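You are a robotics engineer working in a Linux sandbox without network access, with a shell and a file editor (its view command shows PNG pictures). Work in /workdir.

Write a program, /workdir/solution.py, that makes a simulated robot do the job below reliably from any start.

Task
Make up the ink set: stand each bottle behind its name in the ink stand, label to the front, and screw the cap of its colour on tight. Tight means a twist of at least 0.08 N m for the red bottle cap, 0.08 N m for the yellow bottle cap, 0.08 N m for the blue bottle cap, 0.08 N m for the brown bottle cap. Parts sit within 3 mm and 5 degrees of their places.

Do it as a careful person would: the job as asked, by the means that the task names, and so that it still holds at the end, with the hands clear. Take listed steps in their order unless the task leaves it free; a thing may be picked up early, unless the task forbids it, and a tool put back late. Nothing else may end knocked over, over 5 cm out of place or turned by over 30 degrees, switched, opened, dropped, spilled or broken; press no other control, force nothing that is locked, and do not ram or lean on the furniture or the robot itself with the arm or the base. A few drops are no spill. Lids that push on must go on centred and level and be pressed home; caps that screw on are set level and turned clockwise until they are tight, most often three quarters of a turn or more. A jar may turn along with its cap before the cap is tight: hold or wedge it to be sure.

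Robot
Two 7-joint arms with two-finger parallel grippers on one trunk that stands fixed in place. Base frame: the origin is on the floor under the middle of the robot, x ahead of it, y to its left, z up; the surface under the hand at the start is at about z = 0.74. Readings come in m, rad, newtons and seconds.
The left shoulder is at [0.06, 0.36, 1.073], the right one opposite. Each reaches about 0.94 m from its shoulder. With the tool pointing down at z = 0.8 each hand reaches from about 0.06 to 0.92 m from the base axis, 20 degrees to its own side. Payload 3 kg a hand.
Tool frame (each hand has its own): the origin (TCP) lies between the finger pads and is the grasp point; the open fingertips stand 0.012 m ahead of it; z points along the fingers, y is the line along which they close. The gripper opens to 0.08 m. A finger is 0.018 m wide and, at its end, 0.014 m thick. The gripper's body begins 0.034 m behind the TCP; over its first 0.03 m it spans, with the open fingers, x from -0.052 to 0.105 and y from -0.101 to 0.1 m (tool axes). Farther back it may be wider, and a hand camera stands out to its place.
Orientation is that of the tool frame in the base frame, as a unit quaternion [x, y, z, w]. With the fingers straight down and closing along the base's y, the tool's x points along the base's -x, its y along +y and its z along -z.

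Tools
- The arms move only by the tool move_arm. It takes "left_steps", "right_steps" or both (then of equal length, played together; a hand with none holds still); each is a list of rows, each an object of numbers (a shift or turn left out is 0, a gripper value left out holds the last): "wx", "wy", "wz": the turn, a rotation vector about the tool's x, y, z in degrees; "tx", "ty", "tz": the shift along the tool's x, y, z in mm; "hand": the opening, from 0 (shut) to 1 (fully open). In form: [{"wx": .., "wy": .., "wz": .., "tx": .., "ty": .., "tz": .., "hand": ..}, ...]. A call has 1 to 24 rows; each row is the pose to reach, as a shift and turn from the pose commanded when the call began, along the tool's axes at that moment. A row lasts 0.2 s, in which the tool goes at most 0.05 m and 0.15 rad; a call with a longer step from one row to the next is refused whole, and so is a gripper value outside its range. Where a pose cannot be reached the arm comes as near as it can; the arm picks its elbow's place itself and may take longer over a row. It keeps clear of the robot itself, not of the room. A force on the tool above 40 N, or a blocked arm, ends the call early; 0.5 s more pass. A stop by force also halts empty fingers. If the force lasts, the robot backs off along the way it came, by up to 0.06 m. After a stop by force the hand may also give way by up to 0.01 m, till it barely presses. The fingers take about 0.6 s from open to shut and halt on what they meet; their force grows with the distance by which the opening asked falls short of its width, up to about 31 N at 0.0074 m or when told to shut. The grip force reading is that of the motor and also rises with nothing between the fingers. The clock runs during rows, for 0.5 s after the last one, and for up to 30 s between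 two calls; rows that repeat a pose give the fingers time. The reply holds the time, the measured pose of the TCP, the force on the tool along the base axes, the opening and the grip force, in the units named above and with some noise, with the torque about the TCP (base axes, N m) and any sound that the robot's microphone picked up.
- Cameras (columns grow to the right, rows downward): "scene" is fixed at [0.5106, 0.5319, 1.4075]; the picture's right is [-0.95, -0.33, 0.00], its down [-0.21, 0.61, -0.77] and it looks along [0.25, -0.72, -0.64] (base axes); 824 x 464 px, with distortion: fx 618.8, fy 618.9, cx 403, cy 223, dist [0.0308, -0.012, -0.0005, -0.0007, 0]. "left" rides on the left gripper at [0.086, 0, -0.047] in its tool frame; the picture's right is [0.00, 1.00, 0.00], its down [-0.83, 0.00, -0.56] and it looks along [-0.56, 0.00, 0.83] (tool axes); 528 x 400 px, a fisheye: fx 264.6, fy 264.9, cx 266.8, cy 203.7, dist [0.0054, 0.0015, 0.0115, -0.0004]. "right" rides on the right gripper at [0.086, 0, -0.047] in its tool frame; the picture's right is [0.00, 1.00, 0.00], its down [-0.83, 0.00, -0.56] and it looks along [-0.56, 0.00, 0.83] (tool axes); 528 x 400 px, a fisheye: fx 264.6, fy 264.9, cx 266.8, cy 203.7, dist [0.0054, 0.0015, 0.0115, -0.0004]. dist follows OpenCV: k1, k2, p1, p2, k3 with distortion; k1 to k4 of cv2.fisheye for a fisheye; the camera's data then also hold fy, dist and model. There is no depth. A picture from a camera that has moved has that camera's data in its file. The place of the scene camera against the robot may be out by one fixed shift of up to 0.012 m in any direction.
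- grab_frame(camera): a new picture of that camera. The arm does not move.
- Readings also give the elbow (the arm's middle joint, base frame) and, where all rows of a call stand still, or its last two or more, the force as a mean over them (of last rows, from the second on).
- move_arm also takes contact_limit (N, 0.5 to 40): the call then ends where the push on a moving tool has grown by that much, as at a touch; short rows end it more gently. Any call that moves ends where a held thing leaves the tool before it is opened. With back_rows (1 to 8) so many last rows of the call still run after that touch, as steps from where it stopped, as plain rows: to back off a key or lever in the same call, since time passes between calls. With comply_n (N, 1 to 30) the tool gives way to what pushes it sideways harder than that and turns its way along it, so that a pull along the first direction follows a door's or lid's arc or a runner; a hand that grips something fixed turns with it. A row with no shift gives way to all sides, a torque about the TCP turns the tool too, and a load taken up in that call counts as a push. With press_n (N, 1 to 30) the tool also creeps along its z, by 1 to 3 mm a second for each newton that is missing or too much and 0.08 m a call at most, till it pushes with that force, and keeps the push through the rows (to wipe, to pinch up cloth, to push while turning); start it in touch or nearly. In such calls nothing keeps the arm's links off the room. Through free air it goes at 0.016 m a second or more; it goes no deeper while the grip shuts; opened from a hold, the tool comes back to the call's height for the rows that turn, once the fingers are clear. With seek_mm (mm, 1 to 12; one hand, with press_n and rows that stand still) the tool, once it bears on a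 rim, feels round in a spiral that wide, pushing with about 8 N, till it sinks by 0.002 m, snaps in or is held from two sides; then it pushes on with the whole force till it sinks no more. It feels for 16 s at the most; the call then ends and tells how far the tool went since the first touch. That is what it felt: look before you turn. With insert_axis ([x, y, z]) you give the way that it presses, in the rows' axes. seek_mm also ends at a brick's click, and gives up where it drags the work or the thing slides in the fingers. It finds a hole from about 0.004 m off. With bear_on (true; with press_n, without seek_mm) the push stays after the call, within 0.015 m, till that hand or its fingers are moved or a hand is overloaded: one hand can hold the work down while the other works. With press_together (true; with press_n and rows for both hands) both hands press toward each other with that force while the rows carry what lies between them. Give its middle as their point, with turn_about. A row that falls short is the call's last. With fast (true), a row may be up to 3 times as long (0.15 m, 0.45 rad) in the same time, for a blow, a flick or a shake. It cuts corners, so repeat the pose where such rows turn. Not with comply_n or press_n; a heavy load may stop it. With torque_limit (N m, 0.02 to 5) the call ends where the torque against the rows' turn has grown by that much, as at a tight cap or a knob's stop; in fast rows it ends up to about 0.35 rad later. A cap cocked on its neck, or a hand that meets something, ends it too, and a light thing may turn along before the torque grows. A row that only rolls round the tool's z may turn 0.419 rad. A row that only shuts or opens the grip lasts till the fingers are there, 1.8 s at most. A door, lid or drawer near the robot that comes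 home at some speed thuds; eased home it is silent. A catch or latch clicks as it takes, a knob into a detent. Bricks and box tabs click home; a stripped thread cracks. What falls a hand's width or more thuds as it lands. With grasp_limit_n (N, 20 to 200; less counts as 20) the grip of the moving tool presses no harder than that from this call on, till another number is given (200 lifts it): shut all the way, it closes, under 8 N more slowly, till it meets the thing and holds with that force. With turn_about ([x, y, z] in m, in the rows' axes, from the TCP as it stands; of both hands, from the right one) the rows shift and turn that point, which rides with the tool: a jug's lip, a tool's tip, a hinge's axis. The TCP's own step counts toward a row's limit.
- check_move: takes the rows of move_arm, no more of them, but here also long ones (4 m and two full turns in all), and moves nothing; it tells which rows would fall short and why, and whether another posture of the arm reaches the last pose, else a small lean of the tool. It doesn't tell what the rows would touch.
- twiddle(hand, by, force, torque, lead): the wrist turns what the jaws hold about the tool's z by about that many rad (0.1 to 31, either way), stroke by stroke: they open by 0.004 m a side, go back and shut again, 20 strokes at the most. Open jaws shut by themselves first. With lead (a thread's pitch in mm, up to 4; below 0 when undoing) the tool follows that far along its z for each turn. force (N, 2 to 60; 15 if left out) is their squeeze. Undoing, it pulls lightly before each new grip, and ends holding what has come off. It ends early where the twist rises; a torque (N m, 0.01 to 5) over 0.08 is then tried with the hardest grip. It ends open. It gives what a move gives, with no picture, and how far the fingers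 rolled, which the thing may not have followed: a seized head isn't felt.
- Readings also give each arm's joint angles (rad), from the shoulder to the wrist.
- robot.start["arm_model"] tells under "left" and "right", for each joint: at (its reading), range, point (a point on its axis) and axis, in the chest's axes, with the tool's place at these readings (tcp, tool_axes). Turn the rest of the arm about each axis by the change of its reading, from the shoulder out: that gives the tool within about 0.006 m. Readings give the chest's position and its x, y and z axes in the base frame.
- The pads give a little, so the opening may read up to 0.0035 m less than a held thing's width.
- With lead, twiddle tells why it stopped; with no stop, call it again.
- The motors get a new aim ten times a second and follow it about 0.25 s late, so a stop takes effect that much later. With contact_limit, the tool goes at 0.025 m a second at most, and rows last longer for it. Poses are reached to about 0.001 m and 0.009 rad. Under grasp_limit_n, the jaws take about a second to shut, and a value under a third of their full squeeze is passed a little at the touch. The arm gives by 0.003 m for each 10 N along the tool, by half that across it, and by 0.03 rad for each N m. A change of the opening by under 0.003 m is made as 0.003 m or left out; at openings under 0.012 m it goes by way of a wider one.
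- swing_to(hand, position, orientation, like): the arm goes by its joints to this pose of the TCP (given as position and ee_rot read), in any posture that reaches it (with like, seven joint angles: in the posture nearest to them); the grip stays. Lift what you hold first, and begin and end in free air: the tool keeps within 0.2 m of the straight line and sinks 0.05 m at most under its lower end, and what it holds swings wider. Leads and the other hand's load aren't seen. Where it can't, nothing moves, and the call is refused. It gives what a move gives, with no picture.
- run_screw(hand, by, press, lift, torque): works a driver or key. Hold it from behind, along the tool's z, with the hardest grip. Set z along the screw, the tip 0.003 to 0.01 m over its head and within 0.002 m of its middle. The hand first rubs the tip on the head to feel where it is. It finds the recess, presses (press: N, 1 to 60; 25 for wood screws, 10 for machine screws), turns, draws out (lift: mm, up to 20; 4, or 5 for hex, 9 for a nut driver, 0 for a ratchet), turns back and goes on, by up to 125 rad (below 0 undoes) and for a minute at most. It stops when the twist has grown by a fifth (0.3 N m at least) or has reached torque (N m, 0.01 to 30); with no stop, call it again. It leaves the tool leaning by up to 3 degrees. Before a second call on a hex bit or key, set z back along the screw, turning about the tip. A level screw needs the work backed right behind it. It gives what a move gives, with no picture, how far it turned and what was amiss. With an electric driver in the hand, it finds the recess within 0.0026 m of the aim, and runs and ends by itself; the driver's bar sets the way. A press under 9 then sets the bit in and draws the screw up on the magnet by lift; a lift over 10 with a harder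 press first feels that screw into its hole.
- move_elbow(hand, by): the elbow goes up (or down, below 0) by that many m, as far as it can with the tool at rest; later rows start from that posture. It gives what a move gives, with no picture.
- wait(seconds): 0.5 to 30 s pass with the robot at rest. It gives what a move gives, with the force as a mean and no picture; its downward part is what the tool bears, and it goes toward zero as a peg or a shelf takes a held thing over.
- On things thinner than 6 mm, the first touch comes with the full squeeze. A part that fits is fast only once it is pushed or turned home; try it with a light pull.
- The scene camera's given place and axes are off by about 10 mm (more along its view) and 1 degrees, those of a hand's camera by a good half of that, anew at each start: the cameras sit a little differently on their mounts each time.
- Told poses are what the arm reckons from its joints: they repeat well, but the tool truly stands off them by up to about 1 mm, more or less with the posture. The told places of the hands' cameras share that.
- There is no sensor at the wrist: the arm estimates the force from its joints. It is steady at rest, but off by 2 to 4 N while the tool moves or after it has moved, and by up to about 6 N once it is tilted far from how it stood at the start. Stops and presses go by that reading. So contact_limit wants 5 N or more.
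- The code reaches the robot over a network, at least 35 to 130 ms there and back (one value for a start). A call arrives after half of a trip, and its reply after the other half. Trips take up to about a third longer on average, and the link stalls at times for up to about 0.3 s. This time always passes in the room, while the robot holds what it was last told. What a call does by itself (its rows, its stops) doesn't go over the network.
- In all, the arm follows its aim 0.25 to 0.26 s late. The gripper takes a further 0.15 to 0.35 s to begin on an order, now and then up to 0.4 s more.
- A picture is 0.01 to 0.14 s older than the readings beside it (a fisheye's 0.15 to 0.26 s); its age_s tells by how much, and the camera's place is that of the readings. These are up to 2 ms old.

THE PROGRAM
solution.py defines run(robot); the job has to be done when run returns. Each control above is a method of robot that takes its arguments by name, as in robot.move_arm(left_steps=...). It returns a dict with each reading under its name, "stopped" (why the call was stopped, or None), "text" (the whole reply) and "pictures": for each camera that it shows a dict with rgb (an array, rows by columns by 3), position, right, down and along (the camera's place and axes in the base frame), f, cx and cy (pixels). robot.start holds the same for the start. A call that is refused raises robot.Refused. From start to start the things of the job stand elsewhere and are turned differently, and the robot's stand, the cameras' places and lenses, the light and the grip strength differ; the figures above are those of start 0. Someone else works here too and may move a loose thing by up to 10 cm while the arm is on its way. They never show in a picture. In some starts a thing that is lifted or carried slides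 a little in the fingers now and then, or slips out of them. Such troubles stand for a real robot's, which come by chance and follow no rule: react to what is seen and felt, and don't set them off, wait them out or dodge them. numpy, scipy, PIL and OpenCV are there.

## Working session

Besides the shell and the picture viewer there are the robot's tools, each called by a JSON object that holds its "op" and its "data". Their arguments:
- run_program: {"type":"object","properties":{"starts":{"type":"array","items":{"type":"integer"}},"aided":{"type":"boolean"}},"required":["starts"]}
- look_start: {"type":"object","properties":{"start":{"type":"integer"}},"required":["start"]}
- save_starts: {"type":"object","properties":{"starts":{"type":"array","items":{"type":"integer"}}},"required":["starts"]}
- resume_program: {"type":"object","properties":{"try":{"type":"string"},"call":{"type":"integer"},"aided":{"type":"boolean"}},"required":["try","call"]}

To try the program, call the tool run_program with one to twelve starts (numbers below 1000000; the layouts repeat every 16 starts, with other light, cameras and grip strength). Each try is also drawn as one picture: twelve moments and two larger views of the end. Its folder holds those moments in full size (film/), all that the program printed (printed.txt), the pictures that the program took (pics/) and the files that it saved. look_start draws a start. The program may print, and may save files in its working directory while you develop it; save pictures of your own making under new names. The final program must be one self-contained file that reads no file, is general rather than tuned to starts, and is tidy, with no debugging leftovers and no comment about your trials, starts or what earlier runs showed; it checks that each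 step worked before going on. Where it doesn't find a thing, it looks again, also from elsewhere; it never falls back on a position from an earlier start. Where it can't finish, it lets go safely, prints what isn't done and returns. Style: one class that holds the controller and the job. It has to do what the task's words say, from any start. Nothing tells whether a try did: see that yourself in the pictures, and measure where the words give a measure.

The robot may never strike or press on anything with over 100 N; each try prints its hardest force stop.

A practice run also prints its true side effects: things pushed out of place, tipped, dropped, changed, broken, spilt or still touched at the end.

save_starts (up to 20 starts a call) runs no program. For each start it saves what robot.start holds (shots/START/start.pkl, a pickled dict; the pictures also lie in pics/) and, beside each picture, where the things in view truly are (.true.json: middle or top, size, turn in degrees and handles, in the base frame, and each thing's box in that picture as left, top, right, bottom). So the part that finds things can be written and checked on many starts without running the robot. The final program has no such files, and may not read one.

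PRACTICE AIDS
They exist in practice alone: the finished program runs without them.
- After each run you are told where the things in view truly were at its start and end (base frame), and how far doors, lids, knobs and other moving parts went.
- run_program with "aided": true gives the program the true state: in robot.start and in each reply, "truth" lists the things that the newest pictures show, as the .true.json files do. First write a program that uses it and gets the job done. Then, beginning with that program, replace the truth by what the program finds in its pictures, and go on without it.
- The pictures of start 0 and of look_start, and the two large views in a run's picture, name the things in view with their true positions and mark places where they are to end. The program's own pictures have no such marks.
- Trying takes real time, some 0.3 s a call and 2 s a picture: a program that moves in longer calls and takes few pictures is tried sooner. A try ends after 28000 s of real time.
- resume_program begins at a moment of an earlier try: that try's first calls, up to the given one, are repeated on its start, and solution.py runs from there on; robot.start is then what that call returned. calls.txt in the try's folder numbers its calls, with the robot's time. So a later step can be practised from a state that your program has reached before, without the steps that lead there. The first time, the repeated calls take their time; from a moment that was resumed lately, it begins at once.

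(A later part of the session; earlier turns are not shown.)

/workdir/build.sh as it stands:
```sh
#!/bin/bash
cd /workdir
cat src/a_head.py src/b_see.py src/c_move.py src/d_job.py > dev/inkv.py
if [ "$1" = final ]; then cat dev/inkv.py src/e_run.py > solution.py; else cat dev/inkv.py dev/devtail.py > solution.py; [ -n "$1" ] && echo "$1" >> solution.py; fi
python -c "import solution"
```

```bash
cd /workdir && cat src/c_move.py
```

```text
    # ---------------------------------------------------------------- moving

    def tool(self, arm):
        """The measured place and axes of a hand."""
        return (np.array(self.state[f"{arm}_position"]),
                Rotation.from_quat(self.state[f"{arm}_ee_rot"]).as_matrix())

    def opening(self, arm):
        return self.state[f"{arm}_opening"]

    def load_frame(self):
        """The foot and axes of the held thing in the base frame."""
        place, axes = self.tool(self.held.arm)
        return place + axes @ self.held.foot, axes @ self.held.axes

    def move(self, arm, *goals, step=0.035, rest=2, **limits):
        """Move straight through the goals; tells whether the last was reached without a stop."""
        path = between([self.pose[arm], *goals], step, 8)
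        path = np.vstack([path, *[path[-1]] * rest])
        for part in np.array_split(path, (len(path) + 19) // 20):
            place, axes = self.aim[arm]
            shifts = (part[:, :3] - place) @ axes * 1000
            turns = Rotation.from_matrix(axes.T @ orientation(part)).as_rotvec(degrees=True)
            steps = np.hstack([shifts, turns])
            # A hand that a stop has left turned off its path needs extra rows to get back to it.
            lead = np.linspace(0, steps[0], int(np.linalg.norm(turns[0]) / 8.5) + 2)[1:-1]
            rows = [dict(zip(("tx", "ty", "tz", "wx", "wy", "wz"), row))
                    for row in np.vstack([lead, steps]).tolist()]
            self.state = self.robot.move_arm(**{f"{arm}_steps": rows}, **limits)
            if not self.follow(arm, part):
                return False
        if rest:
            self.trim(arm)
        return True

    def follow(self, arm, path):
        """Work out where on its path a call has left the hand; tells whether it ran in full."""
        place, axes = self.tool(arm)
        poses = between([self.pose[arm], *path], 0.002, 0.2)
        turned = Rotation.from_matrix(axes.T @ orientation(poses)).magnitude()
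        errors = np.linalg.norm(poses[:, :3] - place, axis=1) + 0.05 * turned
        if self.state["stopped"] or errors[-1] > 0.005:
            self.pose[arm] = np.append(place, poses[errors.argmin(), 3:])
            self.aim[arm] = place, axes
            return False
        self.pose[arm], self.aim[arm] = path[-1], (path[-1, :3], orientation(path[-1]))
        return True

    def shortfall(self, arm, axes_wanted):
        """The turn from the wanted axes to those of the hand, as a rotation vector."""
        return Rotation.from_matrix(self.tool(arm)[1] @ axes_wanted.T).as_rotvec(degrees=True)

    def trim(self, arm):
        """Have the next move make up for most of what a hand at rest in free air is off its aim."""
        place, axes = self.aim[arm]
        turn = Rotation.from_rotvec(0.6 * self.shortfall(arm, axes), degrees=True).as_matrix()
        self.aim[arm] = (place + 0.6 * (self.tool(arm)[0] - place), turn @ axes)

    def settle(self, arm, pose):
        """Go to a nearby pose in free air as exactly as the arm can."""
        for _ in range(3):
            self.move(arm, pose, step=0.01)
            if (np.linalg.norm((self.tool(arm)[0] - pose[:3])[:2]) < 0.0005
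                    and np.linalg.norm(self.shortfall(arm, orientation(pose))) < 0.5):
                break

    def grip(self, arm, opening, force=200):
        self.state = self.robot.move_arm(**{f"{arm}_steps": [{"hand": opening / 0.08}]},
                                         grasp_limit_n=force)

    def holds(self, arm, thing):
        return abs(self.opening(arm) - GRIPS[thing.kind].width) < 0.003

    @staticmethod
    def reachable(arm, poses, spare):
        """Which poses the arm can take up within its length and the range of its wrist."""
        axes = orientation(poses)
        fingers, ahead = axes[:, :, 2], -axes[:, :, 0]
        reach = poses[:, :3] - SHOULDERS[arm]
        outward = unit(reach - fingers * (reach * fingers).sum(1, keepdims=True))
        wrist = reach - 0.207 * fingers - 0.088 * outward
        span = np.linalg.norm(wrist, axis=1)
        forearm = np.arccos(np.clip((span ** 2 + 0.0476) / (0.7856 * span), -1, 1))
        bend = np.degrees(np.arctan2((wrist * outward).sum(1), (wrist * fingers).sum(1)) - forearm)
        twist = np.degrees(np.arctan2((np.cross(ahead, outward) * fingers).sum(1),
                                      (ahead * outward).sum(1)))
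        rough = poses[:, 3] - poses[:, 5] - bearing(reach)
        twist = ARMS[arm] * (rough + wrap(twist - rough))
        return ((span < 0.7175 - 0.0045 * spare) & (bend > -18 + 3 * spare)
                & (abs(twist + 45) < 159 - 6 * spare))

    def possible(self, arm, poses, boxes, obstacles, spare=0, clearance=CLEARANCE):
        """Which poses are in reach and keep boxes that ride with the hand clear of obstacles."""
        fine = self.reachable(arm, poses, spare)
        if fine.any():
            chosen = poses[fine]
            sets = moved(boxes, chosen[:, :3], orientation(chosen))
            fine[fine] = separation(sets, obstacles) > clearance
        return fine

    def bare(self, points, half, without=()):
        """Under which points the bench is bare for this far to each side."""
        room = moved([box((-half, -half, 0.003), (half, half, 0.03))],
                     points * (1, 1, 0) + (0, 0, BENCH), np.eye(3))
        return separation(room, self.obstacles(without)) > 0

    def overhang(self, poses):
        """For how many centimetres a way through these poses leads over other things."""
        return np.sum(~self.bare(between(poses, 0.01, np.inf)[:, :3], 0.028))

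    def keep_low(self, arm, way, boxes, obstacles):
        """Poses along a way that stay as low as the hand is till they come near something."""
        high = np.vstack([way[0], between(way, 0.012, 5)])
        low = high.copy()
        low[:, 2] = self.pose[arm][2]
        last = max(np.cumprod(self.possible(arm, low, boxes, obstacles)).sum() - 2, 0)
        return *low[:last + 1], *high[last:]

    def route(self, arm, goal):
        """The lowest clear way to a pose (up, across and down), or None.

        Once all bottles are found, a load is kept over the bare bench and close to it as far as
        it can be, so that it stays upright if it slips out.
        """
        boxes, obstacles = self.hand_boxes(self.opening(arm)), self.obstacles(spare=0.005)
        if self.held:
            feet = self.held.foot - np.outer((0, SAG - CLEARANCE), self.held.axes[:, 2])
            load = moved(self.thing_boxes(self.held.thing), feet, self.held.axes)
            boxes = np.vstack([boxes, *load])
        start = self.pose[arm]
        skim = self.held and all(thing.foot is not None for thing in self.things.values()
                                 if thing.kind == "bottle" and thing.stage == "loose")
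        lowest = max(start[2], goal[2]) if skim else 0.865 + 0.03 * bool(self.held)
        detours = lattice(*[np.linspace(-0.12, 0.12, 7)] * 2, 0).reshape(-1, 3)
        detours = np.pad(detours[np.argsort(np.linalg.norm(detours, axis=1))], ((0, 0), (0, 3)))
        for height in lowest + np.array([0, 0.02, 0.045, 0.07, 0.12]):
            up, over = (raised(end, max(height - end[2], 0)) for end in (start, goal))
            if not self.possible(arm, np.array([up, over]), boxes, obstacles).all():
                continue
            middles = (up + over) / 2 + detours
            middles = middles[self.possible(arm, middles, boxes, obstacles)]
            if self.held:
                middles = sorted(middles, key=lambda middle: self.overhang([up, middle, over]))
            for middle in middles:
                way = up, middle, over
                if self.possible(arm, between(way, 0.012, 5), boxes, obstacles).all():
                    return *(self.keep_low(arm, way, boxes, obstacles) if skim else way), goal
        return None

    def travel(self, arm, goal):
        """Bring a hand to a pose by a clear way, the other one parked; tells whether it did."""
        twisted = abs(self.state[f"{arm}_joint angles"][2]) > 1.3 and not self.held
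        if not all(self.park(other) for other in ARMS if other != arm or twisted):
            return False
        way = self.route(arm, goal)
        return way is not None and self.move(arm, *way, step=0.02 if self.held else 0.035)

    def park(self, arm):
        """Take a hand up and aside, and untwist its arm; tells whether it is there."""
        rest = np.array([0.5, 0.48 * ARMS[arm], 1.05, 0, 0, 0])
        for _ in range(3):
            if np.linalg.norm(self.pose[arm] - rest) < 0.02:
                return True
            way = self.route(arm, rest) if self.stand is not None else None
            self.move(arm, *way or (raised(self.pose[arm], 0.08), rest))
            if np.linalg.norm((self.pose[arm] - rest)[:3]) < 0.15:
                with suppress(self.robot.Refused):
                    self.state = self.robot.swing_to(hand=arm, position=rest[:3].tolist(),
                                                     orientation=[0, 1, 0, 0], like=REST_JOINTS)
                    self.follow(arm, rest[None])
        return False

    # ---------------------------------------------------------------- planning

    @staticmethod
    def grip_poses(kind, foot, angles):
        """Poses with these angles in which the fingers hold a thing that stands on `foot`."""
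        lean = np.radians(angles[:, 1])
        poses = np.hstack([np.tile(foot, (len(angles), 1)), angles])
        poses[:, 2] += GRIPS[kind].tips + 0.012 * np.cos(lean) + 0.009 * np.sin(lean)
        return poses

    def around_home(self, thing):
        """The obstacles for a hand at a thing in its place, where its own bottle is none."""
        return self.obstacles(without=[thing, self.things["bottle", thing.colour]], spare=0)

    def usable(self, arm, poses, opening, obstacles, clearance=CLEARANCE):
        """Those of the poses to which an open hand can come down, upright or leant outward."""
        off = abs(poses[:, 3] - bearing(poses[:, :3] - SHOULDERS[arm]))
        poses = poses[off < np.where(poses[:, 4], 65, 200)]
        fine = self.possible(arm, poses, self.hand_boxes(opening), obstacles, 1, clearance)
        return poses[fine & self.reachable(arm, raised(poses, 0.06), 0.5)]

    def grips_at(self, arm, thing, foot, heading, at_home, clearance=CLEARANCE):
        """All the poses in which an arm can grip a thing, were it to stand here."""
        opening = STROKE_OPENING if at_home else GRIPS[thing.kind].opening
        obstacles = self.around_home(thing) if at_home else self.obstacles(without=[thing])
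        rolls = (0,) if thing.kind == "bottle" else (0, 180 * ARMS[arm])
        angles = lattice(heading + np.arange(-400, 401, 10), LEANS, rolls).reshape(-1, 3)
        return self.usable(arm, self.grip_poses(thing.kind, foot, angles), opening, obstacles,
                           clearance)

    def station(self, thing, foot, heading, fixed=False):
        """A place where a thing is picked up or put down, with each arm's grips there."""
        return SimpleNamespace(foot=foot, heading=heading, fixed=fixed, grips={
            arm: self.grips_at(arm, thing, foot, heading, fixed) for arm in ARMS})

    def best_transfer(self, thing, source, target):
        """The most upright way for one hand to take a thing between two stations, or None."""
        least_lean = max(np.vstack(list(end.grips.values()))[:, 4].min(initial=90)
                         for end in (source, target))
        plans = []
        for arm in ARMS:
            picks, puts = np.broadcast_arrays(source.grips[arm][:, None], target.grips[arm])
            fine = (picks[..., 4:] == puts[..., 4:]).all(-1) & (picks[..., 4] < least_lean + 18)
            costs = picks[..., 4] + abs(picks[..., 5]) / 8
            for poses in (picks, puts):
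                costs += abs(poses[..., 3] - bearing(poses[..., :3] - SHOULDERS[arm])) / 15
                costs += 40 * np.maximum(-ARMS[arm] * poses[..., 1], 0)
            if thing.kind == "bottle":
                # The label has to face the camera for the bottle to be measured in the hand.
                aside = wrap(picks[..., 3] - source.heading)
                fine &= abs(wrap(puts[..., 3] - target.heading - aside)) < 1
                fine &= (abs(aside) < 35) | (not target.fixed)
                costs += np.minimum(abs(aside), 90) / 6 + 10 * (abs(aside) > 35)
            if fine.any():
                best = costs[fine].argmin()
                plans.append(SimpleNamespace(
                    thing=thing, arm=arm, cost=costs[fine][best], source=source, target=target,
                    pick=picks[fine][best], put=puts[fine][best]))
        return min(plans, key=lambda plan: plan.cost, default=None)

    def free_spots(self, thing):
        """Places in front of the stand where there is room to put a thing down."""
        spots = self.on_stand(lattice(np.arange(-0.18, -0.06, 0.02), np.arange(-0.22, 0.23, 0.02),
                                      BENCH)).reshape(-1, 3)
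        return spots[self.bare(spots, 0.045, without=[thing])]

    def home(self, thing):
        height = POCKET_FLOOR if thing.kind == "bottle" else CAP_RESTING
        return self.station(thing, self.pocket(thing.colour, height), self.stand[3], fixed=True)

    def plan_by_spot(self, thing, source, target):
        """Plan to put a thing down where a new grip, or the other hand, can take it on."""
        spots = self.free_spots(thing)
        lengths = sum(np.linalg.norm(spots - end.foot, axis=1) for end in (source, target))
        plans = []
        for spot in spots[np.argsort(lengths)]:
            stop = self.station(thing, spot, target.heading)
            first = self.best_transfer(thing, source, stop)
            second = self.best_transfer(thing, stop, target)
            if first and second:
                first.cost += second.cost
                plans.append(first)
            if len(plans) == 10:
                break
        return min(plans, key=lambda plan: plan.cost, default=None)

    def plan_aside(self, thing, source):
        """Plan to put a thing down far from the middle of the stand, out of the way."""
        spots = self.free_spots(thing)
        for spot in spots[np.argsort(-abs(self.off_stand(spots)[:, 1]))]:
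            plan = self.best_transfer(thing, source, self.station(thing, spot, self.stand[3]))
            if plan:
                return plan
        return None

    def plan(self, things):
        """The next transfer for one of the things: home if it can be, else by way of the bench."""
        things = sorted(things, key=lambda thing: (thing.tries, abs(self.off_stand(thing.foot)[1])))
        options = [(thing, self.station(thing, thing.foot, thing.heading or 0), self.home(thing))
                   for thing in things]
        for planner in (self.best_transfer, self.plan_by_spot):
            for thing, source, target in options:
                if all(any(map(len, end.grips.values())) for end in (source, target)):
                    plan = planner(thing, source, target)
                    if plan:
                        return plan
        return self.plan_aside(*options[0][:2]) if len(options) > 1 else None

    def grips_along(self, arm, lie, grip):
        """The poses for a grip on a bottle, and for each the bottle's axis in the tool's frame.

        A lie is the bottle's foot and axes.
        """
        (distance, opening, angle), foot, axis = grip, lie[0], lie[1][:, 2]
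        angles = lattice(bearing(axis) + np.arange(-450, 451, 15), np.arange(0, 46, 5),
                         (0, 180 * ARMS[arm])).reshape(-1, 3)
        poses = np.hstack([np.tile(foot + distance * axis, (len(angles), 1)), angles])
        skew = np.degrees(np.arccos(np.minimum(abs(orientation(poses)[..., 1] @ axis), 1))) - angle
        poses = self.usable(arm, poses[abs(skew) < 9], opening, self.obstacles())
        return poses, axis @ orientation(poses)

    def plan_turn(self, source, target, grip):
        """The way for one hand to take a bottle from one lie to about another, or None."""
        for arm in sorted(ARMS, key=lambda arm: np.linalg.norm(source[0] - SHOULDERS[arm])):
            picks, held = self.grips_along(arm, source, grip)
            puts, wanted = self.grips_along(arm, target, grip)
            errors = np.degrees(np.linalg.norm(held[:, None] - wanted, axis=-1))
            if (errors < 12).any():
                costs = errors + (picks[:, None, 4] + puts[:, 4]) / 8 + 90 * (errors >= 12)
                pick, put = np.unravel_index(costs.argmin(), costs.shape)
                return SimpleNamespace(arm=arm, lie=source, opening=grip[1], pick=picks[pick],
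                                       put=puts[put])
        return None

    def plan_righting(self, bottle, lie):
        """Plan to stand a toppled bottle up or, failing that, to lay it so that this can be done.

        A hand that is leant by 45 degrees stands up a bottle that lies with its neck toward the
        robot, by half a roll.
        """
        spots = self.free_spots(bottle)
        spots = spots[np.argsort(np.linalg.norm(spots - lie[0], axis=1))][::2]
        for spot in spots[:10]:
            plan = self.plan_turn(lie, (spot, np.eye(3)), BY_NECK)
            if plan:
                return plan
        for spot, azimuth in product(spots, (0, -30, 30)):
            flat = spot + turn_z(azimuth) @ (0.035, 0, 0.018), tipped(azimuth, -90)
            if self.plan_turn(flat, (spot, np.eye(3)), BY_NECK):
                for grip in BY_BODY:
                    plan = self.plan_turn(lie, flat, grip)
                    if plan:
                        return plan
        return None

    def plan_strokes(self, cap):
        """The arm, and the first and last pose, of a wide and upright stroke that turns a cap.

        The fingers pass closer to the neighbouring caps only where that widens a short stroke.
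        """
        foot = self.pocket(cap.colour, CAP_HOME + 0.0025)
        strokes = []
        for arm, (clearance, penalty) in product(ARMS, ((CLEARANCE, 0), (0.001, 60))):
            poses = self.grips_at(arm, cap, foot, 0, True, clearance)
            known = {tuple(pose[3:]) for pose in poses}
            for start in poses:
                sweep = 0
                while sweep < 120 and (start[3] - sweep - 10, *start[4:]) in known:
                    sweep += 10
                off = abs(start[3] - sweep / 2 - bearing(foot - SHOULDERS[arm]))
                if sweep:
                    cost = 1500 / sweep + start[4] + abs(start[5]) / 8 + off / 10 + penalty
                    end = start - (0, 0, THREAD_PITCH * sweep / 360, sweep, 0, 0)
                    strokes.append((cost, arm, start, end))
        if not strokes:
            raise RuntimeError(f"no room to turn the {cap.colour} cap")
        return min(strokes, key=lambda stroke: stroke[0])[1:]
```

```bash
cd /workdir && cat src/d_job.py src/e_run.py
```

```text
    # ---------------------------------------------------------------- finding the way about

    @staticmethod
    def viewpoint(arm, point, height, turn=0):
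        """A pose as nearly over a point as the arm reaches, turned from the arm's direction."""
        reach = (point - SHOULDERS[arm])[:2]
        place = SHOULDERS[arm][:2] + unit(reach) * min(np.linalg.norm(reach), 0.78)
        return np.array([*place, height, bearing(reach) + turn, 0, 0])

    def find_stand(self):
        """Look over the bench with both hands till the stand is seen; gives the pictures."""
        views, best = [], 0
        for x, y, height in ((0.58, 0.18, 1.0), (0.66, 0.16, 0.98), (0.54, 0.3, 1.05)):
            for arm, side in ARMS.items():
                self.move(arm, np.array([x, side * y, height, -10 * side, 15, 0]))
                views.append(self.look(arm))
                self.park(arm)
                score, stand = self.search_stand(views[-1])
                if score > max(best, 0.55):
                    best, self.stand = score, stand
            if best:
                return views
        raise RuntimeError("the ink stand is not to be seen")

    def calibrate(self, arm):
        """Find how a hand's camera sits on its mount from several pictures of the stand."""
        for height in (0.905, 0.93):
            front = self.on_stand((-0.04, 0, 0))
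            poses = [self.viewpoint(arm, front, height, turn) for turn in (-55, 0, 55)]
            leant = poses[1] * (1, 1, 1, 0.5, 1, 1) + (0, 0, -0.02, 0, 18, 0)
            leant[:3] += turn_z(poses[1][3]) @ (0.03, 0, 0)
            views, pads = [], []
            for pose, opening in zip((*poses, leant), (0.08, 0.02, 0.08, 0.04)):
                self.grip(arm, opening)
                self.move(arm, pose)
                views.append(self.look(arm))
                pad = placed(PAD_EDGES, (0, self.opening(arm) / 2, 0), np.eye(3))
                pads.append(placed(np.vstack([pad, pad * (1, -1, 1)]), *self.tool(arm)))
            self.park(arm)
            if self.fit_mount(views, pads):
                return views
        raise RuntimeError(f"the {arm} camera does not make out the stand")

    def get_bearings(self):
        """Measure the stand, the cameras and the leaflet, and note the bottles and caps."""
        for arm in reversed(ARMS):
            self.park(arm)
        overviews = self.find_stand()
        close_views = self.calibrate("right") + self.calibrate("left")
        for view in overviews + close_views:
            self.balance(view)
        self.read_tags(close_views)
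        self.locate_leaflet(overviews)
        for view in overviews + close_views:
            self.note(view)

    def look_from(self, arm, pose):
        """Note what shows from a pose; gives the picture, or None if the hand can't get there."""
        if not self.travel(arm, pose):
            return None
        view = self.look(arm)
        self.note(view)
        return view

    def search(self, things):
        """Look from more and more places till the things have been found."""
        for height, turn in ((0.93, 0), (0.89, 70), (0.89, -70)):
            spots = self.on_stand(lattice((-0.14, -0.02), (0.24, 0.08, -0.08, -0.24), 0))
            spots = list(spots.reshape(-1, 3))
            while spots and any(thing.foot is None for thing in things):
                hand = min(self.pose.values(), key=lambda pose: pose[2])
                spot = spots.pop(np.argmin(np.linalg.norm(spots - hand[:3], axis=1)))
                arm = "left" if spot[1] > 0 else "right"
                self.look_from(arm, self.viewpoint(arm, spot, height, turn))

    def find_label(self, bottle):
        """Take the camera round a bottle till its label shows."""
        for turn in (90, 0, -90, -180, -135, -45, 45):
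            if bottle.foot is None or bottle.heading is not None:
                return
            arm = "left" if bottle.foot[1] > -0.05 else "right"
            self.look_from(arm, self.viewpoint(arm, bottle.foot, bottle.foot[2] + 0.125,
                                               turn * ARMS[arm]))

    # ---------------------------------------------------------------- picking and placing

    def pick(self, plan):
        """Come down on a thing, looking again on the way, and grip it; tells whether it is held."""
        arm, thing, pose = plan.arm, plan.thing, plan.pick.copy()
        opening = GRIPS[thing.kind].opening
        self.grip(arm, opening)
        if not self.travel(arm, raised(pose, 0.06)):
            return False
        self.note(self.look(arm))
        for height in (0.026, 0):
            if thing.foot is None or np.linalg.norm((thing.foot - pose[:3])[:2]) > 0.008:
                return False
            pose[:2] = thing.foot[:2]
            clear = self.possible(arm, pose[None], self.hand_boxes(opening),
                                  self.obstacles(without=[thing], spare=0.001))[0]
            if not (clear and self.move(arm, raised(pose, height), contact_limit=TOUCH)):
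                return False
            if height:
                fit = self.measure_near(self.look(arm), thing, thing.foot,
                                        turn_z(thing.heading or 0), ON_BENCH)
                thing.foot, thing.heading = (fit.foot, fit.heading) if fit else (None, None)
        self.grip(arm, 0)
        if self.holds(arm, thing) and self.take_measure(arm, thing):
            return True
        self.grip(arm, opening)
        self.lose(thing)
        return False

    def take_measure(self, arm, thing):
        """Record how a thing that still stands upright sits in the closed hand."""
        view = self.look(arm)
        place, axes = self.tool(arm)
        centred = thing.foot - axes[:, 1] * ((thing.foot - place) @ axes[:, 1])
        fit = self.measure_near(view, thing, centred, turn_z(thing.heading or 0),
                                GRIPS[thing.kind].spread)
        if fit:
            thing.stage = "held"
            foot, turn = (fit.foot - place) @ axes, axes.T @ fit.axes
            self.held = SimpleNamespace(arm=arm, thing=thing, foot=foot, axes=turn,
                                        gripped=(foot, turn))
        return bool(fit)

    def check_load(self, view):
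        """Measure how the load has moved since it was gripped; tells whether it was made out."""
        thing, grip = self.held.thing, GRIPS[self.held.thing.kind]
        (place, axes), (foot, turn) = self.tool(view.arm), self.held.gripped
        fit = self.measure_near(view, thing, place + axes @ foot, axes @ turn, grip.spread,
                                rises=np.linspace(0, -SAG, 6))
        if not fit:
            return False
        tilting = np.add(grip.spread, (0, 0, 0, 0.5, 4, 0))
        tilted = self.measure(view, thing, fit.foot, fit.axes, tilting) or fit
        if tilted.axes[:, 2] @ fit.axes[:, 2] < np.cos(np.radians(grip.tilt)):
            fit = tilted
        self.held.foot, self.held.axes = (fit.foot - place) @ axes, axes.T @ fit.axes
        return True

    def pose_for(self, pose, foot, heading):
        """The pose near the given one in which the load stands upright on `foot`."""
        pose = pose.copy()
        for _ in range(2):
            axes = orientation(pose) @ self.held.axes
            pose[4] += np.degrees(np.arcsin(axes[:, 2] @ turn_z(pose[3])[:, 0]))
            if self.held.thing.kind == "bottle":
                pose[3] += wrap(heading - bearing(axes[:, 0]))
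        pose[:3] = foot - orientation(pose) @ self.held.foot
        return pose

    @staticmethod
    def lose(thing):
        """Note that a thing is not where it was thought to be and has to be looked for."""
        thing.stage, thing.foot, thing.heading, thing.lie = "loose", None, None, None

    def still_held(self):
        """Whether there is a load; one that has slipped out is looked for from above."""
        if self.held and self.opening(self.held.arm) < 0.008:
            arm, thing, self.held = self.held.arm, self.held.thing, None
            self.lose(thing)
            thing.fell_at = self.pose[arm][:3]
            self.grip(arm, GRIPS[thing.kind].opening)
            self.move(arm, raised(self.pose[arm], 0.06))
            self.note(self.look(arm))
        return self.held is not None

    def release(self, stage, opening):
        """Take the push off the load, so that the fingers don't spring down, and let it go."""
        arm, thing = self.held.arm, self.held.thing
        self.move(arm, raised(self.pose[arm], self.tool(arm)[0][2] - self.pose[arm][2]), rest=0)
        thing.foot, axes = self.load_frame()
        thing.stage, thing.seen_from = stage, np.inf
        thing.heading = bearing(axes[:, 0]) if thing.kind == "bottle" else None
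        if stage == "loose":
            thing.foot[2] = BENCH
        self.grip(arm, opening)
        self.held = None
        self.move(arm, raised(self.pose[arm], 0.03), step=0.015)

    def lower(self, pose):
        """Gently lower the load till it is borne; gives how far it stays above the pose."""
        arm = self.held.arm
        self.move(arm, raised(pose, -0.003), step=0.0015, rest=0, contact_limit=TOUCH)
        return self.tool(arm)[0][2] - pose[2]

    def put_down(self, pose, foot, heading):
        """Stand the load on the bench."""
        arm = self.held.arm
        arrived = self.travel(arm, raised(self.pose_for(pose, foot, heading), LIFT))
        if not (self.still_held() and arrived):
            return
        self.check_load(self.look(arm))
        pose = self.pose_for(pose, foot, heading)
        self.move(arm, raised(pose, 0.012))
        if self.still_held():
            self.lower(pose)
        if self.still_held():
            self.release("loose", GRIPS[self.held.thing.kind].opening)

    def line_up(self, plan, hover, nudge):
        """Measure load and stand, and hover over the load's place; gives its pose there or None."""
        view = self.look(plan.arm)
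        if not (self.still_held() and self.check_load(view)):
            return None
        rise = self.refit_stand(view)
        foot = self.pocket(plan.thing.colour, plan.target.foot[2] + rise)
        pose = self.pose_for(plan.put, foot + turn_z(plan.put[3]) @ nudge, self.stand[3])
        if not self.possible(plan.arm, pose[None], self.hand_boxes(self.opening(plan.arm)),
                             self.around_home(plan.thing))[0]:
            return None
        self.settle(plan.arm, raised(pose, hover))
        return pose if self.still_held() else None

    def seat_bottle(self, plan):
        """Lower the held bottle into its pocket, easing it in where it catches."""
        arm, depth = plan.arm, STAND_TOP - POCKET_FLOOR
        pose = self.pose_for(plan.put, plan.target.foot, plan.target.heading)
        if not self.travel(arm, raised(pose, depth + SAG + 0.002)):
            return
        for nudge in NUDGES:
            pose = self.line_up(plan, depth + 0.005, nudge)
            if pose is None:
                return
            left = self.lower(pose)
            for _ in range(2):
                if not self.still_held() or not SEATED < left < depth - 0.001:
                    break
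                self.move(arm, *raised(pose, left) + EASING, step=0.003, rest=0)
                left = self.lower(pose)
            if not self.still_held():
                return
            if left < depth - 0.007:
                self.release("placed", STROKE_OPENING)
                self.check_bottle(self.look(arm), plan.thing)
                return
            self.move(arm, raised(pose, depth + 0.007), step=0.01)

    def check_bottle(self, view, bottle):
        """See that a bottle stands right down in its pocket; else it counts as loose again."""
        rise = self.refit_stand(view)
        bottle.foot, bottle.heading = self.pocket(bottle.colour, POCKET_FLOOR), self.stand[3]
        fit = self.measure_near(view, bottle, bottle.foot + (0, 0, rise), turn_z(bottle.heading),
                                AT_HOME, rises=(0, 0.004, 0.008))
        if fit and fit.foot[2] - rise > POCKET_FLOOR + SEATED:
            bottle.stage, bottle.foot = "loose", fit.foot

    def set_cap(self, plan):
        """Set the held cap level on its bottle's neck and start it on the thread."""
        arm, hover = plan.arm, 0.012
        above = raised(self.pose_for(plan.put, plan.target.foot, 0), hover + 0.006)
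        if not self.travel(arm, above):
            return
        for nudge in NUDGES:
            pose = self.line_up(plan, hover, nudge)
            if pose is None:
                return
            left = self.lower(pose)
            if not self.still_held():
                return
            if left < -0.002:
                self.lose(self.things["bottle", plan.thing.colour])
                return
            if left <= SEATED:
                # The thread may have taken, and lifting the cap now would lift the bottle.
                turned = raised(pose, left - THREAD_PITCH / 12) - (0, 0, 0, 30, 0, 0)
                clear = self.possible(arm, between([pose, turned], 0.01, 5),
                                      self.hand_boxes(STROKE_OPENING), self.around_home(plan.thing))
                if clear.all():
                    self.move(arm, turned, rest=0)
                self.release("placed", STROKE_OPENING)
                return
            self.move(arm, raised(pose, hover + 0.004), step=0.01)

    def transfer(self, plan):
        """Carry out a plan; what can't be delivered is stood back where it came from."""
        arm, thing = plan.arm, plan.thing
        thing.tries += 1
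        if not self.pick(plan):
            self.move(arm, raised(self.pose[arm], 0.04))
            if thing.foot is None:
                self.note(self.look(arm))
            return
        self.move(arm, raised(self.pose[arm], LIFT), step=0.006, rest=0)
        if self.still_held() and self.holds(arm, thing):
            if not plan.target.fixed:
                self.put_down(plan.put, plan.target.foot, plan.target.heading)
            elif thing.kind == "bottle":
                self.seat_bottle(plan)
            else:
                self.set_cap(plan)
        if self.still_held():
            self.put_down(plan.pick, plan.source.foot, plan.source.heading)
        if self.still_held():
            raise RuntimeError(f"no way to put the {thing.colour} {thing.kind} down")

    def turn_over(self, bottle, plan):
        """Put a toppled bottle down as the plan has it; tells whether the hand got to it."""
        arm, (foot, turn) = plan.arm, plan.lie
        self.grip(arm, plan.opening)
        if not (self.travel(arm, raised(plan.pick, 0.06))
                and self.move(arm, plan.pick, contact_limit=TOUCH)):
            return False
        self.grip(arm, 0)
        place, axes = self.tool(arm)
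        bottle.stage = "held"
        self.held = SimpleNamespace(arm=arm, thing=bottle, foot=(foot - place) @ axes,
                                    axes=axes.T @ turn)
        self.move(arm, raised(plan.pick, 0.025), step=0.006, rest=0)
        if self.still_held():
            self.travel(arm, raised(plan.put, 0.025))
        if self.still_held():
            self.lower(raised(self.pose[arm], plan.put[2] - 0.005 - self.pose[arm][2]))
        if self.still_held():
            self.release("loose", plan.opening)
            self.lose(bottle)
            bottle.fell_at = self.pose[arm][:3]
        return True

    def look_round(self, bottle, spot):
        """Look at a spot from all sides; gives the lie of a bottle that fell there, or None."""
        arm, views = "left" if spot[1] > -0.05 else "right", []
        for turn in ARMS[arm] * np.array([0, 90, -90, -180]):
            views.append(self.look_from(arm, self.viewpoint(arm, spot, 0.91, turn)))
            if bottle.foot is not None:
                return None
        views = list(filter(None, views))
        return self.locate_fallen(views, bottle, spot) if len(views) > 1 else None

    def recover(self, bottle):
        """Look for a bottle at and around where it fell and, if it has toppled, stand it up."""
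        spots = list(bottle.fell_at + [(-0.05, -0.1, 0), (-0.05, 0.1, 0), (0, 0, 0)])
        for _ in range(8):
            if bottle.foot is not None or not spots:
                return
            spot = spots.pop()
            lie = self.look_round(bottle, spot)
            if not lie:
                continue
            foot, axis = lie[0], lie[1][:, 2]
            stopper = foot + SHOULDER_HEIGHT * axis
            if np.linalg.norm((stopper - spot)[:2]) > 0.05:
                spots.append(stopper)
            elif axis[2] > np.cos(np.radians(6)):
                bottle.foot = stopper - (0, 0, SHOULDER_HEIGHT)
                if np.linalg.norm(bottle.foot - self.pocket(bottle.colour, POCKET_FLOOR)) < 0.01:
                    self.suppose_home(bottle)
            else:
                plan = self.plan_righting(bottle, lie)
                if not (plan and self.turn_over(bottle, plan)):
                    bottle.lie = lie
                    return
                spots.append(bottle.fell_at)

    # ---------------------------------------------------------------- screwing

    def cap_lift(self, arm, cap):
        """How far a cap on its bottle is from being screwed home; None if it isn't there."""
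        view = self.look(arm)
        home = CAP_HOME + self.refit_stand(view)
        feet = self.pocket(cap.colour, home) + lattice(0, 0, np.arange(0, 0.009, 0.002))
        fit = self.measure_best(view, cap, feet, np.eye(3), AT_HOME)
        if fit is None:
            return None
        cap.foot = self.pocket(cap.colour, fit.foot[2])
        return fit.foot[2] - home

    def stroke(self, arm, cap, start, end, force):
        """Grip a cap, turn it and let go; gives the twist that it bore, or None if it is gone.

        The twist is the amount by which the torque on the hand drops as the fingers open.
        """
        self.move(arm, start, rest=0)
        self.grip(arm, 0, force)
        gripped = self.holds(arm, cap)
        if gripped:
            self.move(arm, end, rest=0)
        torque = self.robot.wait(seconds=0.5)[f"{arm}_wrist_torque"][2]
        self.grip(arm, STROKE_OPENING)
        return torque - self.state[f"{arm}_wrist_torque"][2] if gripped else None

    def tighten(self, arm, cap, start, end, lift):
        """Turn a cap through its lift and on till it bears the twist; tells whether it does.

        Friction in the arm hides some of the twist, so it is felt at three angles of the wrist.
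        """
        sweep = start[3] - end[3]
        short = (end - start) * min(20 / sweep, 1)
        needed = 360 * lift / THREAD_PITCH + 60
        for turned in np.arange(sweep, max(needed, 0) + 600, sweep):
            force = 20 if turned < needed + 360 else 200
            twists = [self.stroke(arm, cap, start, end, force)]
            if twists[0] is None:
                return False
            if turned >= needed:
                twists += [self.stroke(arm, cap, pose, pose + short, force) or 0
                           for pose in ((start + end - short) / 2, start)]
                if np.median(twists) > TIGHT:
                    return True
        return False

    def screw(self, cap):
        """Turn a cap stroke by stroke till it is felt to be tight and seen to be down."""
        cap.tries += 1
        arm, start, end = self.plan_strokes(cap)
        self.grip(arm, STROKE_OPENING)
        if not self.travel(arm, raised(start, 0.03)):
            return
        lift = self.cap_lift(arm, cap)
        if lift is None:
            self.lose(cap)
            return
        start[:2] = end[:2] = cap.foot[:2]
        self.settle(arm, raised(start, 0.025))
        tight = (self.move(arm, start, contact_limit=TOUCH)
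                 and self.tighten(arm, cap, start, end, lift))
        self.move(arm, raised(self.pose[arm], 0.03), step=0.015)
        lift = self.cap_lift(arm, cap)
        if tight and lift is not None and lift < 0.003:
            cap.stage = "tight"

    # ---------------------------------------------------------------- the job

    def pending(self, kind, stage):
        return [thing for thing in self.things.values()
                if (thing.kind, thing.stage) == (kind, stage) and thing.tries < TRIES
                and (kind == "bottle" or self.things["bottle", thing.colour].stage == "placed")]

    def suppose_home(self, thing):
        """Take it that a thing which is nowhere on the bench has dropped into its place.

        The next step with it begins with a close look, which bears that out or not.
        """
        thing.tries += 1
        thing.foot = self.home(thing).foot
        if thing.kind == "bottle":
            thing.heading = self.stand[3]
        else:
            thing.stage = "placed"

    def advance(self):
        """Take the next step: bottles first, then cap after cap. Tells whether there was one."""
        bottles = self.pending("bottle", "loose")
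        if not bottles and self.pending("cap", "placed"):
            self.screw(self.pending("cap", "placed")[0])
            return True
        things = bottles or self.pending("cap", "loose")
        if not things:
            return False
        for bottle in bottles:
            if bottle.fell_at is not None:
                self.recover(bottle)
        self.search(things)
        for thing in things:
            if thing.foot is None:
                self.suppose_home(thing)
            elif thing.kind == "bottle":
                self.find_label(thing)
        known = [thing for thing in things if thing.stage == "loose" and thing.foot is not None
                 and (thing.kind == "cap" or thing.heading is not None)]
        plan = self.plan(known) if known else None
        if plan:
            self.transfer(plan)
        else:
            for thing in things:
                if thing.stage == "loose":
                    self.lose(thing)
                    thing.tries += 2
        return True

    def let_go(self):
        """Stand a load down where it is and take both hands away."""
        if self.held:
            arm = self.held.arm
            self.lower(raised(self.pose[arm], BENCH - self.load_frame()[0][2]))
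            self.release("loose", GRIPS[self.held.thing.kind].opening)
        for arm in sorted(ARMS, key=lambda arm: self.pose[arm][2]):
            self.park(arm)

    def run(self):
        try:
            self.get_bearings()
            while self.advance():
                pass
        except (RuntimeError, self.robot.Refused) as error:
            print(f"Stopped: {error}")
        with suppress(self.robot.Refused):
            self.let_go()
        goals = {"bottle": ("placed", "in its pocket"), "cap": ("tight", "screwed on tight")}
        undone = [f"the {thing.colour} {thing.kind} is not {goals[thing.kind][1]}"
                  for thing in self.things.values() if thing.stage != goals[thing.kind][0]]
        print("Not done: " + "; ".join(undone) if undone else "The ink set is made up.")


def run(robot):
    InkSetJob(robot).run()
```

```bash
cd /workdir && ./build.sh && cat dev/sum.sh dev/fall.sh && ls runs | tail -20
```

```text
#!/bin/bash
# notable events of runs
for r in "$@"; do echo "== $r"; grep -E "SLID|DROPPED|NO ROUTE|NOT SEEN|PICK = False|measure.* None|measure_best.*bottle|NO FIT|= False|Stopped|Error|LOWER.*= (0.00[2-9]|0.0[1-9]|-0.00[2-9])|PLAN .*= None|sound|thud" $r/trace.txt | cut -c1-${W:-170}; done
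#!/bin/bash
for r in "$@"; do echo == $r; grep -E "INJECTED|TRUE LIE|LOCATE|PLAN|NO ROUTE|MOVE|PICK = F|Stopped|Error" $r/trace.txt | grep -vE "injected drop|force on the tool|the force|the f *$" | sed -E 's/\((view[0-9]+,?)+\) //; s/ bottle//g; s/array//g; s/  +/ /g; s/ cpu.*//; s/PLAN_RIGHTING \w+ \(.*\) = /RIGHT /; s/LOCATE_FALLEN \w+ = /LOC /; s/(plan\(\w+ \w+ \w+) .*/\1/; s/\.[0-9]\b//g' | cut -c1-${W:-130} | head -${N:-40}; done
030_start315
030_start316
030_start317
030_start318
030_start319
030_start320
030_start321
030_start332
031_start317
031_start319
031_start322
031_start323
031_start324
031_start325
031_start326
031_start327
031_start328
031_start329
031_start330
031_start331
```

{"op": "run_program", "data": {"starts": [319]}}

```text
start 319: the program ran to its end; ended at 834 s after 472 calls; force stops 0; side effects: none; picture: runs/032_start319/film.png
truly, at the start (base frame, m): madder ink bottle middle [0.702, 0.283, 0.775], turned -79.0 degrees; weld ink bottle middle [0.668, -0.006, 0.775], turned -117.0 degrees; woad ink bottle middle [0.693, 0.126, 0.775], turned -90.0 degrees; walnut ink bottle middle [0.758, 0.215, 0.775], turned -85.0 degrees; red bottle cap middle [0.598, -0.081, 0.748], turned -87.0 degrees; yellow bottle cap middle [0.603, -0.014, 0.748], turned 153.0 degrees; blue bottle cap middle [0.714, -0.09, 0.748], turned -50.0 degrees; brown bottle cap middle [0.737, -0.174, 0.748], turned -125.0 degrees; pine brush head middle [0.8, 0.378, 0.786], turned -90.0 degrees; hemp brush head middle [0.8, 0.419, 0.786], turned -90.0 degrees; brush yoke middle [0.67, 0.47, 0.745], turned -87.0 degrees; flax brush head middle [0.8, 0.46, 0.786], turned -90.0 degrees; heather brush head middle [0.8, 0.501, 0.786],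 turned -90.0 degrees; ink stand middle [0.78, 0.03, 0.754], turned -90.0 degrees; rush brush head middle [0.8, 0.542, 0.786], turned -90.0 degrees; ink set leaflet middle [0.95, 0.142, 0.873], turned -87.0 degrees
truly, at the end (base frame, m): madder ink bottle middle [0.78, 0.108, 0.783], turned -92.0 degrees; weld ink bottle middle [0.78, 0.056, 0.783], turned -92.0 degrees; woad ink bottle middle [0.78, 0.004, 0.783], turned -92.0 degrees; walnut ink bottle middle [0.78, -0.048, 0.783], turned -92.0 degrees; red bottle cap middle [0.78, 0.108, 0.813], turned -69.0 degrees; yellow bottle cap middle [0.78, 0.056, 0.813], turned 161.0 degrees; blue bottle cap middle [0.78, 0.004, 0.813], turned -23.0 degrees; brown bottle cap middle [0.78, -0.048, 0.813], turned -127.0 degrees; brush yoke middle [0.67, 0.47, 0.745], turned -87.0 degrees; grooved cheek middle [0.61, -0.635, 0.75], turned -90.0 degrees; grooved cheek middle [0.658, -0.635, 0.75], turned 90.0 degrees; mould divider middle [0.74, -0.565, 0.75], turned -87.0 degrees; flax brush head middle [0.8, 0.46, 0.786], turned -90.0 degrees; heather brush head middle [0.8, 0.501, 0.786], turned -90.0 degrees; hemp brush head middle [0.8, 0.419, 0.786], turned -90.0 degrees; rush brush head middle [0.8, 0.542, 0.786], turned -90.0 degrees
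{'SLID ': 2, 'TRUE SLIDE': 0, 'DROPPED': 0, 'NO ROUTE': 0, 'NOT SEEN': 0, 'PICK = False': 1, 'LOOK_FROM': 3, 'LOWER': 8, 'TURN_OVER': 0} The ink set is made up.
```

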